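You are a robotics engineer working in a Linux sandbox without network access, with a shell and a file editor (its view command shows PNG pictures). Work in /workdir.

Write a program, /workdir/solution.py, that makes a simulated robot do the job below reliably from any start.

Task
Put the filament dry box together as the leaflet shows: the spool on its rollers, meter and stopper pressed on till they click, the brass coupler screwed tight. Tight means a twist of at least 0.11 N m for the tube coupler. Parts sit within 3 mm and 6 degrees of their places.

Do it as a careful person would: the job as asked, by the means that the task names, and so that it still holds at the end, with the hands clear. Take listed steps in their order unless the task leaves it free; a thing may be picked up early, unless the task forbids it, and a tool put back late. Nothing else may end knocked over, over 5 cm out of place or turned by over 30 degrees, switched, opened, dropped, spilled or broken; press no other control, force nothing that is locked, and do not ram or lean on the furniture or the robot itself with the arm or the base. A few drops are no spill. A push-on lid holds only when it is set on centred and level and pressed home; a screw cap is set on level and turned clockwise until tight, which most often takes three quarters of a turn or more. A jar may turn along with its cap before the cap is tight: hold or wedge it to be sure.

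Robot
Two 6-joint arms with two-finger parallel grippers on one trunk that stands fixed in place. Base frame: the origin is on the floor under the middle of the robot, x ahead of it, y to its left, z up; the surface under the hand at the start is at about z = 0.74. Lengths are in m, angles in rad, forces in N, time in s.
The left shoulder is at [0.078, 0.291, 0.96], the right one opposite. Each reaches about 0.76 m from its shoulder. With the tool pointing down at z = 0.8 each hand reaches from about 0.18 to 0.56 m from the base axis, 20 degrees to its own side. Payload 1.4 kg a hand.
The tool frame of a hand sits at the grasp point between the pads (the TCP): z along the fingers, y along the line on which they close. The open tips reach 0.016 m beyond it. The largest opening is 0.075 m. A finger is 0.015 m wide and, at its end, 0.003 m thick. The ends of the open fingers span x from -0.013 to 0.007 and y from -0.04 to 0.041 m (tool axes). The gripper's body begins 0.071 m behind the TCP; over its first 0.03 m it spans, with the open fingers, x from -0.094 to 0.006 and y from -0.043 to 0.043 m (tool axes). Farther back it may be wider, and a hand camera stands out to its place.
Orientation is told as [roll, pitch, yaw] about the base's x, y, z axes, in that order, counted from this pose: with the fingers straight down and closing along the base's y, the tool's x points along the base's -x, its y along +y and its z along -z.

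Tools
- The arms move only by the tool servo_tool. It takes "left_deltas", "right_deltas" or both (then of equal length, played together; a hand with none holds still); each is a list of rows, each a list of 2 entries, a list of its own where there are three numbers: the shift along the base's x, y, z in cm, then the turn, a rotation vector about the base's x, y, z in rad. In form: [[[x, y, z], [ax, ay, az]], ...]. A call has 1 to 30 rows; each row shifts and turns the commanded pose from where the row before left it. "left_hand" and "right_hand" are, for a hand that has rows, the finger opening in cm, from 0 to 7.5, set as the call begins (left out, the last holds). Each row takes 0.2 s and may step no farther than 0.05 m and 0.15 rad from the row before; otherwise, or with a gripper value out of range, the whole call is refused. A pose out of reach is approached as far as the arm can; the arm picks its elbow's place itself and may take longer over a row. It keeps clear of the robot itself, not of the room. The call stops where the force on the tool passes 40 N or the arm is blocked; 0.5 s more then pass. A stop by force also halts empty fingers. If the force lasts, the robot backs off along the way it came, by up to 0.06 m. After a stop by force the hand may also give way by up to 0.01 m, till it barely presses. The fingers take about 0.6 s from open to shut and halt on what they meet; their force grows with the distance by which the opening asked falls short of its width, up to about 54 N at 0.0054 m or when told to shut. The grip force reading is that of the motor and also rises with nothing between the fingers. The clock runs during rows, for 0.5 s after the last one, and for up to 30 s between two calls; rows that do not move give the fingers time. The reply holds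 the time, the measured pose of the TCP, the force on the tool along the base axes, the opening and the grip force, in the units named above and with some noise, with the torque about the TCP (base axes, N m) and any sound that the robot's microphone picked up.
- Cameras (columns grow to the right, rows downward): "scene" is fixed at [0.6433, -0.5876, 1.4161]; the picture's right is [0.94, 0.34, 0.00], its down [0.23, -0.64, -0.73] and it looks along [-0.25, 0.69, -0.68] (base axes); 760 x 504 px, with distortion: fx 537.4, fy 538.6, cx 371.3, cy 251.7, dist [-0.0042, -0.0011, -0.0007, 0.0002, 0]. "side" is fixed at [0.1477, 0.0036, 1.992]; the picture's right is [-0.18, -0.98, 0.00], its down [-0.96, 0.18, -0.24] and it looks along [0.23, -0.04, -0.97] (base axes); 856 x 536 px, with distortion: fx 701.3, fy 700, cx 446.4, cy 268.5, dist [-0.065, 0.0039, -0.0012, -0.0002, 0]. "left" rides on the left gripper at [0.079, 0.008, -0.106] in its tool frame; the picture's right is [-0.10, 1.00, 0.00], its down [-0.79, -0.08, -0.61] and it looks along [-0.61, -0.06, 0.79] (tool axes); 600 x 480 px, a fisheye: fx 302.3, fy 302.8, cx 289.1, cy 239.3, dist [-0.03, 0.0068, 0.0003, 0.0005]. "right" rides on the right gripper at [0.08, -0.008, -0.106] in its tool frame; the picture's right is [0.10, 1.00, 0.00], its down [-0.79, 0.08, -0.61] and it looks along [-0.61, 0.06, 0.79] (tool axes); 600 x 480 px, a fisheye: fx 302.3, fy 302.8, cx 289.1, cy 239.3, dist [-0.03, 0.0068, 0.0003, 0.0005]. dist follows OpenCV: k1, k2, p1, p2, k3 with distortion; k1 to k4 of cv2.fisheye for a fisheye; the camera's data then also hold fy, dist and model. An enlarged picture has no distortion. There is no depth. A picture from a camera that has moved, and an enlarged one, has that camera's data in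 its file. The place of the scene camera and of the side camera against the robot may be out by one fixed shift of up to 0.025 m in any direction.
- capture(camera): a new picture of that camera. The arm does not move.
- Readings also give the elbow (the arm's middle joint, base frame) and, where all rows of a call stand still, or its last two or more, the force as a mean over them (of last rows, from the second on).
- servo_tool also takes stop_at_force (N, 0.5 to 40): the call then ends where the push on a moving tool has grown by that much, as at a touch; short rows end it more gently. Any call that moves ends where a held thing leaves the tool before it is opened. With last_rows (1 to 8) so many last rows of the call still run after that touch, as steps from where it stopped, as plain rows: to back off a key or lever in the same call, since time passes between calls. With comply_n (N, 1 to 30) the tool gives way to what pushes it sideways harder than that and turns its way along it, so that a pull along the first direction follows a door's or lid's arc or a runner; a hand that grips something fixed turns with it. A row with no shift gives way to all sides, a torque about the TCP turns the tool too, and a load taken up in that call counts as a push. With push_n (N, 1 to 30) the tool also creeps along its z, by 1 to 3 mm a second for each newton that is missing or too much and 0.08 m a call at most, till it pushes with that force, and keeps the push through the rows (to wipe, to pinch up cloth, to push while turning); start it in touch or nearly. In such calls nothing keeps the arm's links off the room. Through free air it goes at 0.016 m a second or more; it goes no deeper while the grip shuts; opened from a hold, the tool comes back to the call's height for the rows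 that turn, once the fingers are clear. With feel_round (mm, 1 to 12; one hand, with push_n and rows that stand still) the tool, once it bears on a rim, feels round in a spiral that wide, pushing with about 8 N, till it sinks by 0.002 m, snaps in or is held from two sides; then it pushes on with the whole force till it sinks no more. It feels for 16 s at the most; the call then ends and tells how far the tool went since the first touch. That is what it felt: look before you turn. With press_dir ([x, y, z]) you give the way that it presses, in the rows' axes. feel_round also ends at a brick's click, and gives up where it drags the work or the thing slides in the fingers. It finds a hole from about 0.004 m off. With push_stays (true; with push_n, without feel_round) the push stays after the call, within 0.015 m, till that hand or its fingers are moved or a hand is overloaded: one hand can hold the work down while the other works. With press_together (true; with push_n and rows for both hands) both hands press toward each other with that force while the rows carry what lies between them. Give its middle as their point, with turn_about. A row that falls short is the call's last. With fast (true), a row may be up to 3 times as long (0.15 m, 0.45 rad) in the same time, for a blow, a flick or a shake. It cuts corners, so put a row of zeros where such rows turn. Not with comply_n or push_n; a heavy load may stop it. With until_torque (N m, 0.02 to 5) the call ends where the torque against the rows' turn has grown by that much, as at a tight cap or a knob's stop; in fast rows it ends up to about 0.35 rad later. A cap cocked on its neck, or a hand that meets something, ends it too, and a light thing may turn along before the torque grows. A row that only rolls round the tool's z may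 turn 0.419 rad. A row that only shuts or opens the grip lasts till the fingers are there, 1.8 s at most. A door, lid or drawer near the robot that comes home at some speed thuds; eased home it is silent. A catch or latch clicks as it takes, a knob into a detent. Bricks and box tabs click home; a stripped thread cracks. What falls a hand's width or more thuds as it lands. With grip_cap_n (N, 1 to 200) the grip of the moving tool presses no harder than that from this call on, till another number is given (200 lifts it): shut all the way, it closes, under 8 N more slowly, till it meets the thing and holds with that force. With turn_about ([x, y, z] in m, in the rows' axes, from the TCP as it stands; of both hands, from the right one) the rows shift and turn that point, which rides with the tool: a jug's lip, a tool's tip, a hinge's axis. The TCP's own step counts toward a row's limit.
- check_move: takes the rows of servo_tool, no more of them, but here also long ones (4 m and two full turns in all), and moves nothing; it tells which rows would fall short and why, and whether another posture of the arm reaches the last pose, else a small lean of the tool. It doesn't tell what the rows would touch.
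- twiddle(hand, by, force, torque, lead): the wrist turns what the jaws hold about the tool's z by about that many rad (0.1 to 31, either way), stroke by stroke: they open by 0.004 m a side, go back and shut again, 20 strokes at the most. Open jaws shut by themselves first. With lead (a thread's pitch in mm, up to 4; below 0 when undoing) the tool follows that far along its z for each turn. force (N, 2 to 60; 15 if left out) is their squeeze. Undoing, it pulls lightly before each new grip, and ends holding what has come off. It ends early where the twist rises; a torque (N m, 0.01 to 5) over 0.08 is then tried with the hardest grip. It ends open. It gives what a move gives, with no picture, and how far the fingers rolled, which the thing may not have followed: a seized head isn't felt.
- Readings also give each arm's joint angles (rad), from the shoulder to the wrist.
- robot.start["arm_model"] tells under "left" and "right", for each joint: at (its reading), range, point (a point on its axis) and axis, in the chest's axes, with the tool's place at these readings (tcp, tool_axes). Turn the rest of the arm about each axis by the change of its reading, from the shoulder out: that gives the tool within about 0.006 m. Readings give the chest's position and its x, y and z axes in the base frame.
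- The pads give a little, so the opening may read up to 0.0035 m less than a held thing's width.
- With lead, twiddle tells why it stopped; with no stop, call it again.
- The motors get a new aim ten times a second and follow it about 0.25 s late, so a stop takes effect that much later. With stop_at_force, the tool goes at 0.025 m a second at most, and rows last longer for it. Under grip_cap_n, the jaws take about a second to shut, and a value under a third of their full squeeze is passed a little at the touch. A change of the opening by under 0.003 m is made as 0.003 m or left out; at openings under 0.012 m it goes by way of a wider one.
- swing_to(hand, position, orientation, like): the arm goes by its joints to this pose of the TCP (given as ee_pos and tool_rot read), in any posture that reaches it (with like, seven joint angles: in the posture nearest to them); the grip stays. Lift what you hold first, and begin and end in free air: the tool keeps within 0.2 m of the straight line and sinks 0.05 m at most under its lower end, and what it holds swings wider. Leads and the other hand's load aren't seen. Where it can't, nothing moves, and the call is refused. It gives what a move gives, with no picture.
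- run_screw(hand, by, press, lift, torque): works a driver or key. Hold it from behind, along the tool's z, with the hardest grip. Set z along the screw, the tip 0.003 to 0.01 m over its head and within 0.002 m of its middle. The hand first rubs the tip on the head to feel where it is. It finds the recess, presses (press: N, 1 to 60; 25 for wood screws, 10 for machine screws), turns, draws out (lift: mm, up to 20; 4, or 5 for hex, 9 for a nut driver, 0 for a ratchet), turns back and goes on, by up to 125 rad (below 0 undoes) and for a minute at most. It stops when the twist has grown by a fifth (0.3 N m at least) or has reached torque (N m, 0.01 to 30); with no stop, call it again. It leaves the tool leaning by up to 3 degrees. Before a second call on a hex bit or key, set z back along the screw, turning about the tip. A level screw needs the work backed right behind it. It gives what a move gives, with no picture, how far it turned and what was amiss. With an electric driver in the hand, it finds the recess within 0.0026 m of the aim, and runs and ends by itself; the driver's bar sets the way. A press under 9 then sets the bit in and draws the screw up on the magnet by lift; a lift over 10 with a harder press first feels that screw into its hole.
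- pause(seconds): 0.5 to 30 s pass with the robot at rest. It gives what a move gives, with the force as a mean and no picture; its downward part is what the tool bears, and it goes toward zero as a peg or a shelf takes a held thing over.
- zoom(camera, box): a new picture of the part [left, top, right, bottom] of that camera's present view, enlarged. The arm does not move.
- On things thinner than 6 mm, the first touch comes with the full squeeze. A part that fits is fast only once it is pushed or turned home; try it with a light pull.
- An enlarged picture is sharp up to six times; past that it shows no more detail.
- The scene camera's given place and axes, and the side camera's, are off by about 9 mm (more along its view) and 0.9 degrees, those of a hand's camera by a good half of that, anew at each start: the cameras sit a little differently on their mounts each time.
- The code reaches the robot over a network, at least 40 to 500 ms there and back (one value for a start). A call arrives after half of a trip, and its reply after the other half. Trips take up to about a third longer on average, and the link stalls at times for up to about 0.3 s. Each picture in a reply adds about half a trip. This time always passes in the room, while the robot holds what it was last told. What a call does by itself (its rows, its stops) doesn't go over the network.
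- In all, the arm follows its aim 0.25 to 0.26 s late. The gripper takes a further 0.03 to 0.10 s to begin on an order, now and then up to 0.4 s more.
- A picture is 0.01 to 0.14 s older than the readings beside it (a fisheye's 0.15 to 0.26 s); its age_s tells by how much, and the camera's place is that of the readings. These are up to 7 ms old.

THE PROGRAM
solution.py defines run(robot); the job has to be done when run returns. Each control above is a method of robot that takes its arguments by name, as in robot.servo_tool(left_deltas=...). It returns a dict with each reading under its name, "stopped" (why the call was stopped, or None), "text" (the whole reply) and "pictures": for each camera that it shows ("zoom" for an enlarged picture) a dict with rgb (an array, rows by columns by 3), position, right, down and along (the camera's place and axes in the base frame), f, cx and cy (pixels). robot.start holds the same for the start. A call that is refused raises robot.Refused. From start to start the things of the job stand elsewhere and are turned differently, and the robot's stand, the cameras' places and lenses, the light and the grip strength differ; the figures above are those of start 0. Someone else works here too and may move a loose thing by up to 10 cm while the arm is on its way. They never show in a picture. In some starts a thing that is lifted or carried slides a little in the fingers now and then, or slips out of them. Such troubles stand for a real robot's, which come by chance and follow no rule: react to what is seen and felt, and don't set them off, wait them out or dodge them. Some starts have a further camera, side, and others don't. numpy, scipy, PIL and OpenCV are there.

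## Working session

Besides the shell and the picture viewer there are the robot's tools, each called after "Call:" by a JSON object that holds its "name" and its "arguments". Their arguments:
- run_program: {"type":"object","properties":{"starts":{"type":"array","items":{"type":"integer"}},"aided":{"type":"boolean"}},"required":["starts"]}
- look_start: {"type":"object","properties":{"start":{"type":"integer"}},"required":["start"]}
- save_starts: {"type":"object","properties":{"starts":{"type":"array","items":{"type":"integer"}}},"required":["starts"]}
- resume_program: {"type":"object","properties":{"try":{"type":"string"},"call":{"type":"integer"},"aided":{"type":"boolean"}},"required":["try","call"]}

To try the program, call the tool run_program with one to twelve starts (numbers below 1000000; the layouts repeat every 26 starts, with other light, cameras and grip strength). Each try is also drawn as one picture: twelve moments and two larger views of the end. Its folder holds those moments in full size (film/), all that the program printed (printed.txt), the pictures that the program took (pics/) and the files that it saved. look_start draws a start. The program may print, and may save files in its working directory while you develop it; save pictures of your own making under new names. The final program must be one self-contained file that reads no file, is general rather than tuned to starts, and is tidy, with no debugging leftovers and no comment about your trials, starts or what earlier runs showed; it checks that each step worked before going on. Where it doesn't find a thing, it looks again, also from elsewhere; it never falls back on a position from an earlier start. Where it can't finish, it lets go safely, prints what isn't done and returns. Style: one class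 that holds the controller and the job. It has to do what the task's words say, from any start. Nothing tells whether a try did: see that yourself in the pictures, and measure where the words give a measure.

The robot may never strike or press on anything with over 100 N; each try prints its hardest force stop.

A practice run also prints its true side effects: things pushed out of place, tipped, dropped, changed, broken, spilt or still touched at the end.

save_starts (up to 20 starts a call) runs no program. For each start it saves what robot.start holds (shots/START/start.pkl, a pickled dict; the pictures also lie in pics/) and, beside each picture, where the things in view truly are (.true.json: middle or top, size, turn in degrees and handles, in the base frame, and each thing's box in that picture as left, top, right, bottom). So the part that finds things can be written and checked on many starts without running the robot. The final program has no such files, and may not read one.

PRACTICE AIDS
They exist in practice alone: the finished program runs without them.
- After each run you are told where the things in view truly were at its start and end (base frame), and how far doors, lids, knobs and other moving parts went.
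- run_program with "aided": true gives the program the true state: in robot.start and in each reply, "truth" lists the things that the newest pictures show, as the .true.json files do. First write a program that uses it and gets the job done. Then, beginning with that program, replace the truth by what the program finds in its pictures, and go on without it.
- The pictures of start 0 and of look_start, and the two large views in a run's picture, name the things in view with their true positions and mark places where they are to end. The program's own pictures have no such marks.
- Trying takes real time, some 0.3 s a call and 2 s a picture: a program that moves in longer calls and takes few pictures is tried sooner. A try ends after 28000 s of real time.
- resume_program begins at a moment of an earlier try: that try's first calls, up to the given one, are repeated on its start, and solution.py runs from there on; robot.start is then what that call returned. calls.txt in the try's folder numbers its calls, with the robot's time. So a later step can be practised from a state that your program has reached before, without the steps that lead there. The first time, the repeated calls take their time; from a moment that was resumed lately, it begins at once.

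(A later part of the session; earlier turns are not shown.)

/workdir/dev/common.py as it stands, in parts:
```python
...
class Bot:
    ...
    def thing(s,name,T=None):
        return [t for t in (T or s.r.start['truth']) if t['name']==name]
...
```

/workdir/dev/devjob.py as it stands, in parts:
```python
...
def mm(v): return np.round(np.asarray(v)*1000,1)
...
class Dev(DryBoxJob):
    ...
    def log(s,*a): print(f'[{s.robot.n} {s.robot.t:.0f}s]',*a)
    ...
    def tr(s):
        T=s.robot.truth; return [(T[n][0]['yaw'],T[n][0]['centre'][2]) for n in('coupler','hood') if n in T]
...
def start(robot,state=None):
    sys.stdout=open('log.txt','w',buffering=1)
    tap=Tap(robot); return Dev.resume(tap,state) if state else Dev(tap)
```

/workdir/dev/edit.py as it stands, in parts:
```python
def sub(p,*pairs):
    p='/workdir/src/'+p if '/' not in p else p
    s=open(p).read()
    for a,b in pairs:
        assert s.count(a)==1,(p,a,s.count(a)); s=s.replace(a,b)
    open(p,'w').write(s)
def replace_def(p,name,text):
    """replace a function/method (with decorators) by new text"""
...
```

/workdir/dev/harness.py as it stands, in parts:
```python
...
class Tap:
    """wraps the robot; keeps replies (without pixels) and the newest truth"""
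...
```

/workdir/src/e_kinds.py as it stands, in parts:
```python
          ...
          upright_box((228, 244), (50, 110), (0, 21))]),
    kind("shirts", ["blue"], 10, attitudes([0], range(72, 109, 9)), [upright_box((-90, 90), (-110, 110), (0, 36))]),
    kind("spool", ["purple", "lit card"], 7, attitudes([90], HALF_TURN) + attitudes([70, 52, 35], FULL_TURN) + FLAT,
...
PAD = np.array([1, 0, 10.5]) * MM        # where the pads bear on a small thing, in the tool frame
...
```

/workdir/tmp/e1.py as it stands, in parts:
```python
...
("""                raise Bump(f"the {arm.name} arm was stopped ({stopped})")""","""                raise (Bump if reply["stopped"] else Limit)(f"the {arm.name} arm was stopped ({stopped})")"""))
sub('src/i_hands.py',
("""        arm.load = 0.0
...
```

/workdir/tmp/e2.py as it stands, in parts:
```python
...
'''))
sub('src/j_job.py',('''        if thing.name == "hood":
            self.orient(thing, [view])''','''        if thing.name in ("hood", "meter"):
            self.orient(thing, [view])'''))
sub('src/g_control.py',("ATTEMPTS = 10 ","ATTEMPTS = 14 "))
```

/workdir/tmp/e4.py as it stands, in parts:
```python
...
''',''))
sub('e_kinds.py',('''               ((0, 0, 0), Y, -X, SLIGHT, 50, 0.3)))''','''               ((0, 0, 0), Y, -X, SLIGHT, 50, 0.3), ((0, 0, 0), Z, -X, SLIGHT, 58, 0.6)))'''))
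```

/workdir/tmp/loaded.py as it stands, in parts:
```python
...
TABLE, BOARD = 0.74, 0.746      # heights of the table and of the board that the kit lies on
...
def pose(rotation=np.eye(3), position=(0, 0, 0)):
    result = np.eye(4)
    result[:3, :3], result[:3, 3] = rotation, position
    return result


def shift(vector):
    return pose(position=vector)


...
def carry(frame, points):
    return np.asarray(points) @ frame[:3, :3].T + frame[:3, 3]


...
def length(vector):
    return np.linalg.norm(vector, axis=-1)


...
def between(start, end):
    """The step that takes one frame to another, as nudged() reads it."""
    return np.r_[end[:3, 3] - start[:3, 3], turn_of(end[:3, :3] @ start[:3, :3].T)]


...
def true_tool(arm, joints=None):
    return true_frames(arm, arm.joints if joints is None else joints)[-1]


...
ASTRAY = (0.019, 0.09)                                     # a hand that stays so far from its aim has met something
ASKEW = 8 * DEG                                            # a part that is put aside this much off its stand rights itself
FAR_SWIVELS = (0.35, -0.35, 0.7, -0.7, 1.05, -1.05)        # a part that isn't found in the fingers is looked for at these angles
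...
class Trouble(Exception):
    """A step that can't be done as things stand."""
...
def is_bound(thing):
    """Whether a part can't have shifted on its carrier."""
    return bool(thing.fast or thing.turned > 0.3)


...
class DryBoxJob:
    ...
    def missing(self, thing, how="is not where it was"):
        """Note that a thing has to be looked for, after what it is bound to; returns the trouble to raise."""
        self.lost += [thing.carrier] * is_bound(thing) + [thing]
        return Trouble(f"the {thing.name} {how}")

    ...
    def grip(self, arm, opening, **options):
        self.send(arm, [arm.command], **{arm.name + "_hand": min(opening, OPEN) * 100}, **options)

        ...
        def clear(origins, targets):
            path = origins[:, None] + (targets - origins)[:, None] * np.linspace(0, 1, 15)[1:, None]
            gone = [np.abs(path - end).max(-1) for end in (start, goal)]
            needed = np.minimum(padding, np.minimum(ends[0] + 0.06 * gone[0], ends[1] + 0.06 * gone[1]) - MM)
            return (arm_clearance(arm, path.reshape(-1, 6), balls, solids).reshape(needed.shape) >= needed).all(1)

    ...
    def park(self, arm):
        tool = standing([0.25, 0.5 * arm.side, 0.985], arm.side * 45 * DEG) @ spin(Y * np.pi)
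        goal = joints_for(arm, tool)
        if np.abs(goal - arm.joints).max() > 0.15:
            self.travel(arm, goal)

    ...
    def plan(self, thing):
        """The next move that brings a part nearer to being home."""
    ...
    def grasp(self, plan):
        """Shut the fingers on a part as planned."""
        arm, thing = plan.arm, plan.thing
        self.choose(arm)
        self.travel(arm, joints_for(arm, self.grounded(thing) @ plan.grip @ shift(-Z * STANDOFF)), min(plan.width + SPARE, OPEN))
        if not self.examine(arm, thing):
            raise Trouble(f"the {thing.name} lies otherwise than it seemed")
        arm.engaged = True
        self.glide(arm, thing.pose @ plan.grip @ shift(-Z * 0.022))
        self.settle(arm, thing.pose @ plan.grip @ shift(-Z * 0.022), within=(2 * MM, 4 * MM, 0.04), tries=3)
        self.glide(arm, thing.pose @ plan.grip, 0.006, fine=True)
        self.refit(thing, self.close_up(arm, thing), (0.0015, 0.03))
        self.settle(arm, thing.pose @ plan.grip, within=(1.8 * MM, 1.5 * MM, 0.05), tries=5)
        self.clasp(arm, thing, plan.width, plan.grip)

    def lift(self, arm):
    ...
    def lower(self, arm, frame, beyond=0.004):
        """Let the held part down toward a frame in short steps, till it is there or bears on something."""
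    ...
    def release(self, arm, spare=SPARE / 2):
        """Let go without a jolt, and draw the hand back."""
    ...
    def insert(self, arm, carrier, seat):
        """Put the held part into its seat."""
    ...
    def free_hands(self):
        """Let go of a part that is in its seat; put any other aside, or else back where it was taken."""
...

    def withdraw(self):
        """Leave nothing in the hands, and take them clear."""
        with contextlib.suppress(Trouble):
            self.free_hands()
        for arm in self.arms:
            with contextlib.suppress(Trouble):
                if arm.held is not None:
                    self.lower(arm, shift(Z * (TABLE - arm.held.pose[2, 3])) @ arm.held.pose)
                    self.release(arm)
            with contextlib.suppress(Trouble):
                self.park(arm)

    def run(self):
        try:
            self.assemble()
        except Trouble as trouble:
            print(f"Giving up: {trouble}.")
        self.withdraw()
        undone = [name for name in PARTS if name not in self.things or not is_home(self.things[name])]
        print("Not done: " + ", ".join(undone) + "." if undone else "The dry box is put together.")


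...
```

```bash
cd /workdir && python3 tmp/settle_stats.py | cut -c1-190 | head -70
```

```text
('cartridge', 'take') 162 5 steps 18 level pct [0.9 1.6 3.1 3.7] z pct [-3.3 -2.  -0.9  0.1  0.9  1.9  4. ]
('cartridge', 'try') 1 5 steps 0 level pct [0.3 0.3 0.3 0.3] z pct [-0.5 -0.5 -0.5 -0.5 -0.5 -0.5 -0.5]
('coupler', 'screw') 159 5 steps 38 level pct [ 0.7  1.7  5.6 10.6] z pct [-3.  -2.2 -1.2  0.1  1.1  3.6  4.4]
('coupler', 'take') 96 5 steps 8 level pct [1.  1.5 1.7 1.7] z pct [-1.5 -1.3 -0.6  0.   0.8  1.2  1.3]
('coupler', 'try') 1 5 steps 0 level pct [0.5 0.5 0.5 0.5] z pct [0. 0. 0. 0. 0. 0. 0.]
('hood', 'take') 92 5 steps 16 level pct [0.9 1.7 3.7 3.7] z pct [-4.9 -3.  -1.   0.   0.9  1.4  1.4]
('hood', 'try') 2 5 steps 2 level pct [4.6 5.6 5.9 5.9] z pct [-10.6 -10.5  -9.8  -6.6  -3.3  -2.6  -2.5]
('meter', 'take') 128 5 steps 12 level pct [0.9 1.4 2.1 2.6] z pct [-2.6 -2.1 -0.8  0.   0.8  1.1  1.2]
('meter', 'try') 1 5 steps 1 level pct [2. 2. 2. 2.] z pct [-3.1 -3.1 -3.1 -3.1 -3.1 -3.1 -3.1]
('roller', 'take') 121 5 steps 12 level pct [0.9 1.5 3.7 6. ] z pct [-3.9 -3.  -1.1  0.   0.9  1.3  1.4]
('roller', 'try') 2 5 steps 1 level pct [4.9 7.5 8.1 8.1] z pct [-5.2 -5.1 -4.6 -2.4 -0.1  0.4  0.5]
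('spool', 'take') 61 5 steps 3 level pct [0.7 1.2 1.7 1.7] z pct [-1.8 -1.6 -1.   0.1  1.1  1.3  1.3]
('stopper', 'take') 99 5 steps 8 level pct [0.9 1.5 2.5 2.8] z pct [-2.7 -1.7 -0.8  0.1  0.7  1.5  2.8]
roller take 18 [-2.3 -0.4 -3.1  3.8  7.   2.5] 5 032_start28 [86 203s] TAKE [101 227s]   hold open 15.1 sup 0.45 seen 0.40 moved [-0.4 -0.   1.1  
roller try 18 [ -5.9   5.6  -5.2  31.9 -24.5   9.9] 5 032_start32 [95 278s] TAKE Trying again: the right hand met something.
coupler screw 40 [  0.9   0.    2.9   8.  -36.1 -11.9] 5 032_start62 [606 1310s] TA [622 1339s]   stroke 1 [  0.   -0.6  -0.1  -0.3  -1.3 -42.6] F [4.2 0.
coupler screw 20 [-0.5  0.2 -3.  -1.2  1.2 -3.3] 5 034_start30 [786 1279s] TA [802 1304s]   stroke 1 [  0.6   0.2   0.8  -4.3   2.9 -43. ] F [ 3.8 -
coupler screw 30 [  3.   -3.    2.5 -14.6 -12.   -0.2] 5 034_start39 [782 1520s] TA [798 1549s]   stroke 1 [  0.2   0.1   0.4  -6.7 -10.  -43.7] F [ 4.  -
hood take 35 [  2.9   2.3   1.3  26.1 -10.5  -4.1] 5 034_start47 [239 544s] TAK [252 593s]   hold open 43.9 sup 0.45 seen 0.71 moved [ 0.2 -1.2  0.1  
cartridge take 20 [-2.3  2.4 -3.3  3.4  8.3 -5.7] 5 034_start61 [185 382s] TAK [202 422s]   hold open 21.6 sup 0.44 seen 0.47 moved [ 0.3  0.1 -0.1  
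coupler screw 40 [  9.5  -4.8   3.3   5.5 -94.5  -0.4] 5 034_start61 [664 1310s] TA [679 1338s]   stroke 1 [ -0.1   0.3   0.3  -1.8   4.4 -38.7] F [ 3.3 -
hood take 40 [  2.3  -0.8  -4.9 -10.3  43.  -26. ] 5 036_start4 [157 451s] TAK [172 482s]   hold open 44.9 sup 0.24 seen 0.68 moved [ -1.2  -6.6  -0.
hood take 41 [ 3.3 -1.  -0.1 -8.6 -0.7 -3.1] 5 036_start4 [192 530s] TAK [205 556s]   hold open 44.1 sup 0.42 seen 0.71 moved [-0.7 -1.   0.3  
coupler screw 40 [  1.6   1.1   3.7  11.3 -24.9  -3.7] 5 037_start50 [587 999s] TAK [603 1023s]   stroke 1 [ -0.1  -1.1  -0.5   0.1  -1.1 -48. ] F [4.4 1.
coupler screw 30 [ 1.2 -2.   4.4  0.6 -4.1  7.4] 5 037_start54 [546 1041s] TA [562 1070s]   stroke 1 [ -1.7   0.9   0.3  -7.1  -4.2 -51.7] F [ 5.1 -
coupler screw 40 [  2.1  -0.9   3.6   3.7 -15.6   3.5] 5 037_start54 [579 1100s] TA [595 1128s]   stroke 1 [ -1.9   1.1   0.5 -10.6  -5.9 -50.3] F [ 4.5 -
coupler screw 30 [-4.   2.8 -1.3 17.3 18.4 -2.8] 5 037_start54 [612 1159s] TA [629 1190s]   stroke 1 [ -2.2   0.8   0.6  -7.9  -5.9 -59.2] F [ 4.4 -
coupler screw 40 [-3.1  1.9 -0.3  9.7  7.1  3.2] 5 037_start54 [645 1218s] TA [662 1248s]   stroke 1 [ -3.6   0.7   0.5  -8.9   1.3 -52.8] F [ 4.5 -
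coupler screw 30 [-2.7  1.8  0.7  5.  13.2  5.4] 5 037_start54 [679 1279s] TA [696 1309s]   stroke 1 [ -2.    0.8   0.6  -7.7  -7.9 -49.8] F [ 4.9 -
coupler screw 29 [-5.3  4.   0.  56.5  2.5  4.7] 5 037_start54 [710 1328s] TA [726 1353s]   stroke 1 [ -3.    0.5   0.1  -6.5  -6.9 -49.9] F [ 5.1 -
hood try 30 [ -0.    5.9 -10.6  49.1  -0.6 -24.7] 5 039_start1 [416 902s] TAK Trying again: the left arm was stopped (stopped in row 1 (left hand): 
hood try 33 [ 0.1  3.3 -2.5  5.8 -7.1  3. ] 5 039_start1 [455 1024s] TA Trying again: the hood was missed by the fingers.
hood take 15 [  3.6   0.7  -2.5  -1.8 -10.8   3.1] 5 039_start13 [214 441s] TAK [228 465s]   hold open 43.9 sup 0.43 seen 0.65 moved [-0.9 -0.2  1.1  
cartridge take 0 [  0.2   0.5   4.   -3.  -13.4  -0.8] 5 039_start17 [109 240s] TAK [123 265s]   hold open 21.6 sup 0.32 seen 0.48 moved [  0.    0.3  -0.
cartridge take 19 [  3.7   0.    2.5  -0.1 -24.3   7.4] 5 039_start21 [140 265s] TAK [154 286s]   hold open 49.7 sup 0.00 seen 0.00 moved [0. 0. 0. 0. 0. 0
coupler try 11 [-0.3  0.4  0.   3.7 -2.7  5.3] 4 041_start24 [741 1394s] TA Trying again: the coupler slipped out of the fingers.
roller try 22 [  1.3   0.9   0.5  -2.6 -12.1  -2.7] 2 041_start3 [39 105s] TAKE Trying again: the roller 1 was missed by the fingers.
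roller take 30 [  3.6   1.7   0.8  16.1 -17.2  13. ] 5 041_start9 [38 108s] TAKE [52 162s]   hold open 15.1 sup 0.71 seen 0.27 moved [ 2.7  0.4  2.3 10
roller take 42 [-5.7 -1.8 -3.9  2.4 13.7  3.5] 5 041_start9 [95 250s] TAKE [109 278s]   hold open 14.9 sup 0.60 seen 0.39 moved [ 1.4  0.1  0.1 -
cartridge try 49 [ -0.2   0.2  -0.5  -2.8 -26.6  -3.8] 3 041_start9 [203 516s] TAK Trying again: the cartridge 1 was missed by the fingers.
meter try 19 [-0.4 -2.  -3.1 -6.9 -6.8 -8.1] 5 044_start16 [126 369s] TAK Trying again: the meter was missed by the fingers.
```

```bash
cd /workdir && python3 - <<'E'
import sys; sys.path.insert(0,'dev')
from edit import *
sub('e_kinds.py',('range(72, 109, 9)','range(84, 97, 6)'))
sub('g_control.py',('''ASKEW = 8''','''OFF_GRIP = 0.005                                           # fingers that stay so far from their place on a part aren't shut
ASKEW = 8'''))
sub('i_hands.py',('''        self.clasp(arm, thing, plan.width, plan.grip)
''','''        if length(carry(true_tool(arm), PAD) - carry(thing.pose @ plan.grip, PAD)) > OFF_GRIP:
            raise Trouble(f"the fingers don't come to rest at the {thing.name}")
        self.clasp(arm, thing, plan.width, plan.grip)
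'''))
replace_def('j_job.py','withdraw','''
    def withdraw(self):
        """Leave nothing in the hands, and take them clear."""
        with contextlib.suppress(Trouble, ValueError):
            self.free_hands()
        for arm in self.arms:
            with contextlib.suppress(Trouble, ValueError):
                if arm.held is not None:
                    self.lower(arm, shift(Z * (TABLE - arm.held.pose[2, 3])) @ arm.held.pose)
                    self.release(arm)
            with contextlib.suppress(Trouble, ValueError):
                self.park(arm)
''')
sub('j_job.py',('''        try:
            self.assemble()
        except Trouble as trouble:
            print(f"Giving up: {trouble}.")
''','''        """Do the job. Whatever ends it, the hands let go and what isn't done is told."""
        try:
            self.assemble()
        except Exception as reason:
            print(f"Giving up: {reason}.")
'''))
E
cat > dev/cover.py <<'E'
"""line coverage of loaded.py"""
import sys
HIT=set(); M=sys.monitoring
def on():
    M.use_tool_id(3,'cov')
    def line(code,n):
        if code.co_filename.endswith('loaded.py'): HIT.add(n)
        return M.DISABLE
    M.register_callback(3,M.events.LINE,line); M.set_events(3,M.events.LINE)
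def save(): open('cov.txt','w').write(' '.join(map(str,sorted(HIT))))
E
cat > bak/sol_faults.py <<'E'
import sys; sys.path.insert(0,'/workdir/dev')
import cover; cover.on()
from devjob import *
class F(Dev):
    """pretends troubles, to run the recovery paths"""
    def once(s,tag):
        if tag in s.todo: s.todo.remove(tag); s.log('INJECT',tag); return True
    def survey(s):
        super().survey(); s.save('survey'); s.blind=None
        d=np.random.default_rng(int(s.robot.start['pictures']['left']['rgb'].sum()))
        s.todo=['refuse '+d.choice(['cartridge 2','hood','meter']),'unseen '+d.choice(['stopper','meter','coupler','spool','roller 1']),
                'untracked '+d.choice(['spool','coupler']),'miss','slip']
        s.log('TODO',s.todo,'shirts',mm(s.things['shirts'].pose[:3,3]) if 'shirts' in s.things else None)
    def dip(s,arm,carrier,seat):
        if s.once('refuse '+arm.held.name): raise s.missing(carrier,'pretends not to take it')
        return super().dip(arm,carrier,seat)
    def inspect(s,parts):
        if len(parts)>1:
            if s.once('untracked '+parts[-1].name): s.blind='carrier'
            else: s.blind=next((p.name for p in parts if s.once('unseen '+p.name)),None)
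        try: return super().inspect(parts)
        finally: s.blind=None
    def track(s,carrier,view):
        return super().track(carrier,view) and s.blind!='carrier'
    def judge(s,arm,thing):
        return 'unseen' if s.blind==thing.name else super().judge(arm,thing)
    def clasp(s,arm,thing,*a):
        if is_bound(thing) and s.once('miss'):
            s.grip(arm,0,grip_cap_n=20); raise s.missing(thing,'pretends to be missed')
        return super().clasp(arm,thing,*a)
    def drive(s,arm,path,*a,**k):
        if sys._getframe(1).f_code.co_name=='screw':
            p=true_tool(arm); DryBoxJob.drive(s,arm,path,*a,**k)
            s.log('  stroke',len(path),mm(between(p,true_tool(arm))),'F',arm.force,'T',mm(arm.torque),s.tr())
            if arm.held.turned>1.2 and s.once('slip'):
                thing,arm.held,arm.load=arm.held,None,0.; raise s.missing(thing,'pretends to slip')
        else: DryBoxJob.drive(s,arm,path,*a,**k)
    def assemble(s):
        try: super().assemble()
        except Exception: traceback.print_exc(file=sys.stdout); raise
    @contextlib.contextmanager
    def trying(s):
        with super().trying():
            try: yield
            except ValueError: traceback.print_exc(file=sys.stdout); raise
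def run(robot):
    sys.stdout=open('log.txt','w',buffering=1)
    job=F(Tap(robot))
    try: job.run()
    except Exception: traceback.print_exc(file=sys.stdout)
    finally: cover.save(); job.robot.save(); job.save('end'); print('CPU',time.process_time())
E
sh dev/build.sh && python3 -m pyflakes tmp/final.py 2>&1 | head; cp bak/sol_faults.py solution.py; cp -r src bak/src_048; cd tmp && python3 -c "
import sys; sys.path.insert(0,'/workdir'); import solution; print('ok', len(solution.cover.HIT))"
```

```text
2328 lines, widest 140
python3.13: No module named pyflakes
ok 514
```

Call:
{"name": "run_program", "arguments": {"starts": [140,141,144,145,133,146,149,150], "aided": true}}

```text
start 140: the program ran to its end; ended at 2388 s after 993 calls; force stops 0; side effects: none; picture: runs/048_start140/film.png
truly, at the start (base frame, m): roller base middle [0.487, -0.064, 0.76], turned 120.0 degrees; spool roller middle [0.427, -0.358, 0.754], turned -10.0 degrees; desiccant cartridge middle [0.242, 0.054, 0.772], turned -127.0 degrees; spool roller middle [0.415, -0.236, 0.756], turned -151.0 degrees; desiccant cartridge middle [0.292, -0.149, 0.775], turned -25.0 degrees; sample spool middle [0.49, -0.25, 0.809], turned -90.0 degrees; clear hood middle [0.435, 0.155, 0.829], turned 0.0 degrees; humidity meter middle [0.27, -0.334, 0.754], turned -155.0 degrees; outlet stopper middle [0.245, 0.175, 0.748], turned 94.0 degrees; tube coupler middle [0.458, 0.079, 0.755], turned -166.0 degrees; roller rest middle [0.334, -0.245, 0.752], turned -90.0 degrees; dry box kit board middle [0.41, -0.05, 0.743], turned -90.0 degrees; folded blue t-shirt middle [0.405, 0.395, 0.771], turned -89.0 degrees; folded blue t-shirt middle [0.415, 0.399, 0.75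], turned -91.0 degrees; spool cradle middle [0.49, -0.25, 0.753], turned -90.0 degrees; dry box leaflet middle [0.711, -0.065, 0.873], turned -89.0 degrees
truly, at the end (base frame, m): roller base middle [0.493, -0.065, 0.76], turned 120.0 degrees; spool roller middle [0.511, -0.097, 0.768], turned 120.0 degrees; desiccant cartridge middle [0.455, 0.002, 0.783], turned 120.0 degrees; spool roller middle [0.475, -0.034, 0.768], turned 120.0 degrees; desiccant cartridge middle [0.532, -0.133, 0.783], turned -61.0 degrees; sample spool middle [0.492, -0.066, 0.825], turned -60.0 degrees; clear hood middle [0.493, -0.066, 0.837], turned -61.0 degrees; humidity meter middle [0.463, -0.012, 0.905], turned -61.0 degrees; outlet stopper middle [0.496, -0.117, 0.905], turned -47.0 degrees; tube coupler middle [0.544, -0.124, 0.906], turned -56.0 degrees; blue t-shirt middle [0.438, -0.549, 0.777], its own corners (two of the hem, then the upper outer ends) [[0.414, -0.578, 0.745], [0.425, -0.519, 0.745], [0.408, -0.46, 0.745], [0.484, -0.595, 0.745]], the middle of its top edge [0.452, -0.522, 0.804], 19% lying open; folded blue t-shirt middle [0.405, 0.395, 0.771], turned -89.0 degrees; shirt basket middle [0.43, -0.54, 0.77], turned -90.0 degrees; folded blue t-shirt middle [0.415, 0.399, 0.75], turned -91.0 degrees; roller rest middle [0.335, -0.245, 0.752], turned -90.0 degrees; spool cradle middle [0.491, -0.25, 0.753], turned -90.0 degrees

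start 141: the program ran to its end; ended at 1721 s after 886 calls; force stops 0; side effects: none; picture: runs/048_start141/film.png
truly, at the start (base frame, m): roller base middle [0.536, 0.006, 0.76], turned -85.0 degrees; spool roller middle [0.469, -0.173, 0.756], turned -164.0 degrees; desiccant cartridge middle [0.335, -0.005, 0.775], turned 146.0 degrees; spool roller middle [0.551, -0.318, 0.75], turned -119.0 degrees; desiccant cartridge middle [0.284, 0.133, 0.751], turned 44.0 degrees; sample spool middle [0.537, -0.189, 0.809], turned -91.0 degrees; clear hood middle [0.492, 0.217, 0.829], turned -1.0 degrees; humidity meter middle [0.301, -0.082, 0.752], turned 133.0 degrees; outlet stopper middle [0.296, -0.18, 0.748], turned -84.0 degrees; tube coupler middle [0.377, 0.293, 0.755], turned -80.0 degrees; roller rest middle [0.381, -0.18, 0.752], turned -91.0 degrees; dry box kit board middle [0.462, 0.013, 0.743], turned -91.0 degrees; spool cradle middle [0.537, -0.189, 0.753], turned -91.0 degrees; folded blue t-shirt middle [0.455, 0.445, 0.771], turned -89.0 degrees; folded blue t-shirt middle [0.465, 0.45, 0.75], turned -91.0 degrees
truly, at the end (base frame, m): roller base middle [0.539, 0.005, 0.76], turned -86.0 degrees; spool roller middle [0.537, 0.041, 0.768], turned -86.0 degrees; desiccant cartridge middle [0.534, 0.083, 0.783], turned -86.0 degrees; spool roller middle [0.542, -0.032, 0.768], turned -86.0 degrees; desiccant cartridge middle [0.545, -0.073, 0.783], turned 94.0 degrees; sample spool middle [0.539, 0.005, 0.825], turned -86.0 degrees; clear hood middle [0.538, 0.005, 0.837], turned 93.0 degrees; humidity meter middle [0.542, -0.057, 0.905], turned 92.0 degrees; outlet stopper middle [0.558, 0.052, 0.905],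 turned -41.0 degrees; tube coupler middle [0.518, 0.08, 0.906], turned -110.0 degrees; folded blue t-shirt middle [0.455, 0.445, 0.771], turned -89.0 degrees; folded blue t-shirt middle [0.465, 0.45, 0.75], turned -91.0 degrees; blue t-shirt middle [0.488, -0.499, 0.777], its own corners (two of the hem, then the upper outer ends) [[0.464, -0.528, 0.745], [0.475, -0.469, 0.745], [0.458, -0.41, 0.745], [0.534, -0.545, 0.745]], the middle of its top edge [0.502, -0.472, 0.804], 19% lying open; shirt basket middle [0.48, -0.49, 0.77], turned -90.0 degrees; roller rest middle [0.381, -0.181, 0.752], turned -91.0 degrees

start 144: the program ran to its end; ended at 1702 s after 886 calls; force stops 0; side effects: none; picture: runs/048_start144/film.png
truly, at the start (base frame, m): roller base middle [0.418, 0.008, 0.76], turned -175.0 degrees; spool roller middle [0.307, -0.29, 0.753], turned 6.0 degrees; desiccant cartridge middle [0.273, 0.072, 0.775], turned -26.0 degrees; spool roller middle [0.228, -0.265, 0.755], turned 159.0 degrees; desiccant cartridge middle [0.403, 0.106, 0.775], turned -29.0 degrees; sample spool middle [0.441, -0.197, 0.809], turned -89.0 degrees; clear hood middle [0.393, 0.231, 0.829], turned 10.0 degrees; humidity meter middle [0.199, 0.22, 0.753], turned -8.0 degrees; outlet stopper middle [0.218, 0.02, 0.754], turned 31.0 degrees; tube coupler middle [0.271, 0.125, 0.755], turned 80.0 degrees; dry box kit board middle [0.357, 0.001, 0.743], turned -89.0 degrees; roller rest middle [0.286, -0.194, 0.752], turned -89.0 degrees; folded blue t-shirt middle [0.355, 0.445, 0.771], turned -89.0 degrees; folded blue t-shirt middle [0.365, 0.449, 0.75], turned -91.0 degrees; spool cradle middle [0.441, -0.197, 0.753], turned -89.0 degrees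; dry box leaflet middle [0.677, 0.069, 0.873], turned -85.0 degrees
truly, at the end (base frame, m): roller base middle [0.417, 0.009, 0.76], turned -176.0 degrees; spool roller middle [0.381, 0.008, 0.768], turned 4.0 degrees; desiccant cartridge middle [0.34, 0.003, 0.783], turned 3.0 degrees; spool roller middle [0.453, 0.012, 0.768], turned -176.0 degrees; desiccant cartridge middle [0.494, 0.014, 0.783], turned 3.0 degrees; sample spool middle [0.417, 0.01, 0.825], turned -176.0 degrees; clear hood middle [0.417, 0.009, 0.837], turned -177.0 degrees; humidity meter middle [0.479, 0.013, 0.905], turned -173.0 degrees; outlet stopper middle [0.37, 0.029, 0.905], turned 125.0 degrees; tube coupler middle [0.342, -0.011, 0.906], turned 73.0 degrees; folded blue t-shirt middle [0.355, 0.445, 0.771], turned -89.0 degrees; blue t-shirt middle [0.388, -0.499, 0.777], its own corners (two of the hem, then the upper outer ends) [[0.364, -0.528, 0.745], [0.375, -0.469, 0.745], [0.358, -0.41, 0.745], [0.434, -0.545, 0.745]], the middle of its top edge [0.402, -0.472, 0.804], 19% lying open; folded blue t-shirt middle [0.365, 0.449, 0.75], turned -91.0 degrees; shirt basket middle [0.38, -0.49, 0.77], turned -90.0 degrees; roller rest middle [0.286, -0.194, 0.752], turned -89.0 degrees; spool cradle middle [0.441, -0.197, 0.753], turned -89.0 degrees

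start 145: the program ran to its end; ended at 1976 s after 926 calls; force stops 1, the hardest at 42 N; side effects: none; picture: runs/048_start145/film.png
truly, at the start (base frame, m): roller base middle [0.44, 0.0, 0.76], turned -90.0 degrees; spool roller middle [0.441, -0.323, 0.75], turned -63.0 degrees; desiccant cartridge middle [0.534, 0.032, 0.775], turned -9.0 degrees; spool roller middle [0.351, -0.333, 0.75], turned 102.0 degrees; desiccant cartridge middle [0.343, -0.105, 0.775], turned 134.0 degrees; sample spool middle [0.49, -0.2, 0.809], turned -90.0 degrees; clear hood middle [0.478, 0.206, 0.829], turned -6.0 degrees; humidity meter middle [0.246, 0.175, 0.752], turned -99.0 degrees; outlet stopper middle [0.267, 0.098, 0.754], turned 20.0 degrees; tube coupler middle [0.391, 0.294, 0.752], turned -23.0 degrees; roller rest middle [0.334, -0.195, 0.752], turned -90.0 degrees; dry box kit board middle [0.41, 0.0, 0.743], turned -90.0 degrees; spool cradle middle [0.49, -0.2, 0.753], turned -90.0 degrees; folded blue t-shirt middle [0.405, 0.445, 0.771], turned -89.0 degrees; folded blue t-shirt middle [0.415, 0.449, 0.75], turned -91.0 degrees; blue t-shirt middle [0.438, -0.499, 0.777], its own corners (two of the hem, then the upper outer ends) [[0.414, -0.528, 0.745], [0.425, -0.469, 0.745], [0.408, -0.41, 0.745], [0.484, -0.545, 0.745]], the middle of its top edge [0.452, -0.472, 0.804], 19% lying open
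truly, at the end (base frame, m): roller base middle [0.37, -0.061, 0.76], turned -98.0 degrees; spool roller middle [0.376, -0.025, 0.768], turned -98.0 degrees; desiccant cartridge middle [0.354, -0.138, 0.788], turned -99.0 degrees; spool roller middle [0.366, -0.098, 0.768], turned 82.0 degrees; desiccant cartridge middle [0.377, 0.017, 0.788], turned -99.0 degrees; sample spool middle [0.355, -0.059, 0.829], turned 86.0 degrees; clear hood middle [0.334, -0.055, 0.845], turned 82.0 degrees; humidity meter middle [0.304, -0.114, 0.91], turned 82.0 degrees; outlet stopper middle [0.34, -0.01, 0.916], turned 62.0 degrees; tube coupler middle [0.308, 0.025, 0.905], turned 143.0 degrees; folded blue t-shirt middle [0.405, 0.445, 0.771], turned -89.0 degrees; blue t-shirt middle [0.438, -0.499, 0.777], its own corners (two of the hem, then the upper outer ends) [[0.414, -0.528, 0.745], [0.425, -0.469, 0.745], [0.408, -0.41, 0.745], [0.484, -0.545, 0.745]], the middle of its top edge [0.452, -0.472, 0.804], 19% lying open; folded blue t-shirt middle [0.415, 0.449, 0.75], turned -91.0 degrees; shirt basket middle [0.43, -0.49, 0.77], turned -90.0 degrees; roller rest middle [0.332, -0.208, 0.752], turned -98.0 degrees; spool cradle middle [0.49, -0.2, 0.753], turned -90.0 degrees

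start 133: the program ran to its end; ended at 1659 s after 885 calls; force stops 0; side effects: none; picture: runs/048_start133/film.png
truly, at the start (base frame, m): roller base middle [0.506, 0.067, 0.76], turned 177.0 degrees; spool roller middle [0.375, -0.303, 0.753], turned -50.0 degrees; desiccant cartridge middle [0.431, -0.1, 0.775], turned 130.0 degrees; spool roller middle [0.352, -0.219, 0.758], turned 92.0 degrees; desiccant cartridge middle [0.363, 0.095, 0.775], turned -130.0 degrees; sample spool middle [0.441, -0.322, 0.791], turned 136.0 degrees; clear hood middle [0.474, 0.208, 0.829], turned -1.0 degrees; humidity meter middle [0.552, -0.052, 0.754], turned -154.0 degrees; outlet stopper middle [0.309, 0.048, 0.754], turned -5.0 degrees; tube coupler middle [0.397, 0.3, 0.752], turned 12.0 degrees; roller rest middle [0.369, -0.191, 0.752], turned -91.0 degrees; dry box kit board middle [0.447, 0.003, 0.743], turned -91.0 degrees; spool cradle middle [0.525, -0.197, 0.753], turned -91.0 degrees; folded blue t-shirt middle [0.455, 0.445, 0.771], turned -89.0 degrees; folded blue t-shirt middle [0.465, 0.45, 0.75], turned -91.0 degrees
truly, at the end (base frame, m): roller base middle [0.507, 0.069, 0.76], turned 175.0 degrees; spool roller middle [0.543, 0.065, 0.768], turned 175.0 degrees; desiccant cartridge middle [0.585, 0.061, 0.783], turned 175.0 degrees; spool roller middle [0.471, 0.073, 0.768], turned 175.0 degrees; desiccant cartridge middle [0.43, 0.075, 0.783], turned 175.0 degrees; sample spool middle [0.507, 0.069, 0.825], turned 175.0 degrees; clear hood middle [0.507, 0.069, 0.837], turned 174.0 degrees; humidity meter middle [0.568, 0.062, 0.905], turned 175.0 degrees; outlet stopper middle [0.463, 0.095, 0.905], turned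 -167.0 degrees; tube coupler middle [0.429, 0.06, 0.906], turned -31.0 degrees; folded blue t-shirt middle [0.455, 0.445, 0.771], turned -89.0 degrees; folded blue t-shirt middle [0.465, 0.45, 0.75], turned -91.0 degrees; blue t-shirt middle [0.487, -0.502, 0.777], its own corners (two of the hem, then the upper outer ends) [[0.464, -0.531, 0.745], [0.474, -0.472, 0.745], [0.458, -0.412, 0.745], [0.534, -0.547, 0.745]], the middle of its top edge [0.501, -0.475, 0.804], 19% lying open; shirt basket middle [0.48, -0.493, 0.77], turned -90.0 degrees; roller rest middle [0.367, -0.191, 0.752], turned -91.0 degrees

start 146: the program ran to its end; ended at 2129 s after 981 calls; force stops 0; side effects: none; picture: runs/048_start146/film.png
truly, at the start (base frame, m): roller base middle [0.475, -0.106, 0.76], turned -89.0 degrees; spool roller middle [0.372, -0.274, 0.759], turned -89.0 degrees; desiccant cartridge middle [0.344, -0.153, 0.775], turned 2.0 degrees; spool roller middle [0.369, -0.411, 0.754], turned 160.0 degrees; desiccant cartridge middle [0.323, -0.009, 0.775], turned 170.0 degrees; sample spool middle [0.561, -0.437, 0.795], turned 13.0 degrees; clear hood middle [0.466, 0.099, 0.829], turned 1.0 degrees; humidity meter middle [0.57, -0.157, 0.754], turned 127.0 degrees; outlet stopper middle [0.606, -0.048, 0.748], turned 92.0 degrees; tube coupler middle [0.297, -0.126, 0.755], turned -143.0 degrees; roller rest middle [0.373, -0.303, 0.752], turned -89.0 degrees; dry box kit board middle [0.445, -0.107, 0.743], turned -89.0 degrees; spool cradle middle [0.529, -0.305, 0.753], turned -89.0 degrees; folded blue t-shirt middle [0.455, 0.345, 0.771], turned -89.0 degrees; folded blue t-shirt middle [0.465, 0.349, 0.75], turned -91.0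 degrees
truly, at the end (base frame, m): roller base middle [0.421, -0.09, 0.76], turned -90.0 degrees; spool roller middle [0.422, -0.053, 0.768], turned -90.0 degrees; desiccant cartridge middle [0.421, -0.167, 0.783], turned -90.0 degrees; spool roller middle [0.421, -0.126, 0.768], turned -90.0 degrees; desiccant cartridge middle [0.422, -0.013, 0.783], turned -90.0 degrees; sample spool middle [0.419, -0.09, 0.825], turned -90.0 degrees; clear hood middle [0.42, -0.091, 0.837], turned 89.0 degrees; humidity meter middle [0.42, -0.153, 0.905], turned 89.0 degrees; outlet stopper middle [0.443, -0.045, 0.905], turned -63.0 degrees; tube coupler middle [0.406, -0.014, 0.906], turned -94.0 degrees; roller rest middle [0.372, -0.304, 0.752], turned -90.0 degrees; folded blue t-shirt middle [0.455, 0.345, 0.771], turned -89.0 degrees; blue t-shirt middle [0.488, -0.602, 0.776], its own corners (two of the hem, then the upper outer ends) [[0.464, -0.63, 0.745], [0.475, -0.572, 0.745], [0.459, -0.512, 0.745], [0.533, -0.648, 0.745]], the middle of its top edge [0.502, -0.576, 0.804], 19% lying open; shirt basket middle [0.48, -0.593, 0.77], turned -91.0 degrees; folded blue t-shirt middle [0.465, 0.349, 0.75], turned -91.0 degrees; spool cradle middle [0.529, -0.305, 0.753], turned -89.0 degrees

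start 149: the program ran to its end; ended at 2349 s after 988 calls; force stops 0; side effects: none; picture: runs/048_start149/film.png
truly, at the start (base frame, m): roller base middle [0.385, -0.014, 0.76], turned -76.0 degrees; spool roller middle [0.284, -0.216, 0.759], turned -90.0 degrees; desiccant cartridge middle [0.5, 0.052, 0.775], turned 99.0 degrees; spool roller middle [0.284, -0.276, 0.759], turned -90.0 degrees; desiccant cartridge middle [0.483, -0.123, 0.775], turned -1.0 degrees; sample spool middle [0.366, -0.37, 0.8], turned -90.0 degrees; clear hood middle [0.385, 0.155, 0.829], turned 0.0 degrees; humidity meter middle [0.205, -0.308, 0.753], turned 30.0 degrees; outlet stopper middle [0.366, 0.233, 0.754], turned -3.0 degrees; tube coupler middle [0.314, 0.242, 0.753], turned 152.0 degrees; dry box kit board middle [0.36, -0.05, 0.743], turned -90.0 degrees; roller rest middle [0.284, -0.245, 0.752], turned -90.0 degrees; spool cradle middle [0.44, -0.25, 0.753], turned -90.0 degrees; folded blue t-shirt middle [0.355, 0.395, 0.771], turned -89.0 degrees; folded blue t-shirt middle [0.365, 0.399, 0.75], turned -91.0 degrees; dry box leaflet middle [0.683, 0.0, 0.873], turned -85.0 degrees
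truly, at the end (base frame, m): roller base middle [0.383, -0.013, 0.76], turned -76.0 degrees; spool roller middle [0.392, -0.049, 0.768], turned -76.0 degrees; desiccant cartridge middle [0.402, -0.089, 0.783], turned 105.0 degrees; spool roller middle [0.374, 0.022, 0.768], turned -76.0 degrees; desiccant cartridge middle [0.364, 0.062, 0.783], turned 104.0 degrees; sample spool middle [0.383, -0.013, 0.825], turned 104.0 degrees; clear hood middle [0.383, -0.014, 0.837], turned 103.0 degrees; humidity meter middle [0.398, -0.074, 0.905], turned 103.0 degrees; outlet stopper middle [0.394, 0.036, 0.905], turned 5.0 degrees; tube coupler middle [0.35, 0.057, 0.906], turned 119.0 degrees; blue t-shirt middle [0.388, -0.554, 0.776], its own corners (two of the hem, then the upper outer ends) [[0.364, -0.583, 0.745], [0.374, -0.524, 0.745], [0.358, -0.465, 0.745], [0.434, -0.599, 0.745]], the middle of its top edge [0.402, -0.527, 0.803], 19% lying open; folded blue t-shirt middle [0.349, 0.402, 0.771], turned -86.0 degrees; shirt basket middle [0.38, -0.545, 0.77], turned -90.0 degrees; folded blue t-shirt middle [0.364, 0.401, 0.75], turned -91.0 degrees; roller rest middle [0.284, -0.246, 0.752], turned -90.0 degrees; spool cradle middle [0.44, -0.25, 0.753], turned -90.0 degrees

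start 150: the program ran to its end; ended at 1813 s after 920 calls; force stops 0; side effects: none; picture: runs/048_start150/film.png
truly, at the start (base frame, m): roller base middle [0.48, -0.106, 0.76], turned -92.0 degrees; spool roller middle [0.369, -0.269, 0.759], turned -92.0 degrees; desiccant cartridge middle [0.35, 0.109, 0.775], turned -103.0 degrees; spool roller middle [0.354, -0.333, 0.758], turned 1.0 degrees; desiccant cartridge middle [0.362, -0.065, 0.775], turned 97.0 degrees; sample spool middle [0.511, -0.415, 0.802], turned 126.0 degrees; clear hood middle [0.512, 0.091, 0.829], turned 3.0 degrees; humidity meter middle [0.591, -0.175, 0.754], turned 176.0 degrees; outlet stopper middle [0.282, 0.002, 0.748], turned -91.0 degrees; tube coupler middle [0.323, 0.037, 0.755], turned 88.0 degrees; roller rest middle [0.368, -0.298, 0.752], turned -92.0 degrees; folded blue t-shirt middle [0.455, 0.345, 0.771], turned -89.0 degrees; blue t-shirt middle [0.488, -0.602, 0.776], its own corners (two of the hem, then the upper outer ends) [[0.464, -0.63, 0.745], [0.475, -0.571, 0.745], [0.459, -0.512, 0.745], [0.534, -0.647, 0.745]], the middle of its top edge [0.502, -0.576, 0.804], 19% lying open; dry box kit board middle [0.45, -0.106, 0.743], turned -92.0 degrees; shirt basket middle [0.48, -0.591, 0.77], turned -90.0 degrees; folded blue t-shirt middle [0.465, 0.349, 0.75], turned -91.0 degrees
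truly, at the end (base frame, m): roller base middle [0.481, -0.109, 0.76], turned -93.0 degrees; spool roller middle [0.484, -0.073, 0.768], turned -93.0 degrees; desiccant cartridge middle [0.477, -0.188, 0.783], turned 87.0 degrees; spool roller middle [0.48, -0.146, 0.768], turned -93.0 degrees; desiccant cartridge middle [0.485, -0.031, 0.783], turned -93.0 degrees; sample spool middle [0.482, -0.109, 0.825], turned -93.0 degrees; clear hood middle [0.481, -0.11, 0.837], turned -94.0 degrees; humidity meter middle [0.484, -0.048, 0.905], turned -94.0 degrees; outlet stopper middle [0.456, -0.154, 0.905], turned 121.0 degrees; tube coupler middle [0.492, -0.186, 0.906], turned 54.0 degrees; blue t-shirt middle [0.488, -0.602, 0.776], its own corners (two of the hem, then the upper outer ends) [[0.464, -0.63, 0.745], [0.475, -0.571, 0.745], [0.459, -0.512, 0.745], [0.534, -0.647, 0.745]], the middle of its top edge [0.502, -0.576, 0.804], 19% lying open; roller rest middle [0.367, -0.3, 0.752], turned -92.0 degrees; shirt basket middle [0.48, -0.592, 0.77], turned -90.0 degrees; folded blue t-shirt middle [0.455, 0.345, 0.771], turned -89.0 degrees; folded blue t-shirt middle [0.465, 0.349, 0.75], turned -91.0 degrees; spool cradle middle [0.526, -0.291, 0.753], turned -96.0 degrees
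```

```bash
cd /workdir; cp bak/final_045.py solution.py; for s in 145 140 141 144 133 146 149 150; do echo "== $s"; grep -E "TODO|INJECT|Trying|Giving|Not done|MOVED|Traceback|Error|put together|!!" runs/048_start$s/log.txt | grep -v "heard: snap\|heard: click" | sed -E 's/^\[([0-9]+) [0-9]+s\] +/\1 /; s/np.str_//g; s/Trying again: /!! /; s/ from \[\[.*//' | grep -v "pretends" | cut -c1-150 | uniq -c | sed -E 's/^ +1 //' | paste -sd'|' | cut -c1-2200; done
```

```text
== 145
38 TODO ['refuse cartridge 2', 'unseen coupler', 'untracked coupler', 'miss', 'slip'] shirts [419.4 453.  738.9]|153 INJECT refuse cartridge 2|547 INJECT miss|625 INJECT slip|800 INJECT untracked coupler|844 MOVED hood to [439.  -2. 851.]|846 MOVED base to [370. -62. 760.]|846 MOVED hood to [331. -57. 845.]|846 !! ['stops so far: 1, the hardest at 42 N', 'stopped in row 19 (left hand): the force on the tool passed its limit at 42 N (the readings are from |!! the left arm was stopped (stopped in row 19 (left hand): the force on the tool passed its limit at 42 N (the readings are from after the stop); the|!! the hood can't be set down from this grasp.|     12 !! no clear way for the left arm.|Traceback (most recent call last):|Giving up: the hood could not be fitted.|Not done: hood.
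== 140
38 TODO ['refuse meter', 'unseen meter', 'untracked coupler', 'miss', 'slip'] shirts [427.1 395.7 736.4]|368 INJECT refuse meter|532 INJECT miss|!! the coupler can't be grasped as it seems to lie.|651 INJECT slip|!! the fingers don't come to rest at the coupler.|879 INJECT untracked coupler|903 INJECT unseen meter|Traceback (most recent call last):|Giving up: a part doesn't stay in its seat.|The dry box is put together.
== 141
37 TODO ['refuse hood', 'unseen coupler', 'untracked coupler', 'miss', 'slip'] shirts [460.7 458.1 739.7]|300 INJECT refuse hood|559 INJECT miss|!! the left hand met something.|636 INJECT slip|      4 !! the left hand met something.|834 INJECT untracked coupler|855 INJECT unseen coupler|The dry box is put together.
== 144
37 TODO ['refuse meter', 'unseen spool', 'untracked spool', 'miss', 'slip'] shirts [361.9 457.4 738.8]|221 INJECT untracked spool|238 INJECT unseen spool|407 INJECT refuse meter|604 INJECT miss|697 INJECT slip|The dry box is put together.
== 133
38 TODO ['refuse cartridge 2', 'unseen coupler', 'untracked spool', 'miss', 'slip'] shirts [456.4 464.3 737.6]|77 MOVED roller to [ 406. -350.  751.]|79 MOVED roller to [ 401. -342.  751.]|!! the roller 2 is not where it was.|110 MOVED roller to [ 399. -335.  750.]|245 INJECT refuse cartridge 2|354 INJECT untracked spool|607 INJECT miss|682 INJECT slip|854 INJECT unseen coupler|The dry box is put together.
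== 146
41 TODO ['refuse hood', 'unseen meter', 'untracked coupler', 'miss', 'slip'] shirts [454.9 353.3 738. ]|66 MOVED base to [420. -87. 760.]|!! the base is not where it was.|292 MOVED spool to [ 553. -231.  806.]|!! the spool is not where it was.|368 INJECT refuse hood|659 INJECT miss|735 INJECT slip|929 INJECT untracked coupler|950 INJECT unseen meter|The dry box is put together.
== 149
39 TODO ['refuse hood', 'unseen spool', 'untracked coupler', 'miss', 'slip'] shirts [350.3 403.3 737.3]|114 MOVED roller to [ 287. -276.  765.]|117 MOVED roller to [ 287. -275.  759.]|275 INJECT unseen spool|285 MOVED hood to [364. 266. 813.]|285 MOVED stopper to [352. 259. 748.]|      2 !! the spool can't be set down from this grasp.|!! the hood is not where it was.|!! the hood lies otherwise than it seemed.|414 INJECT refuse hood|!! the stopper is not where it was.|665 INJECT miss|746 INJECT slip|!! the coupler can't be grasped as it seems to lie.|960 INJECT untracked coupler|The dry box is put together.
== 150
40 TODO ['refuse cartridge 2', 'unseen meter', 'untracked spool', 'miss', 'slip'] shirts [462.6 347.5 738.4]|!! the stopper lies otherwise than it seemed.|184 INJECT refuse cartridge 2|282 INJECT untracked spool|546 INJECT miss|629 INJECT slip|811 INJECT unseen meter|Traceback (most recent call last):|Giving up: a part doesn't stay in its seat.|The dry box is put together.
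```

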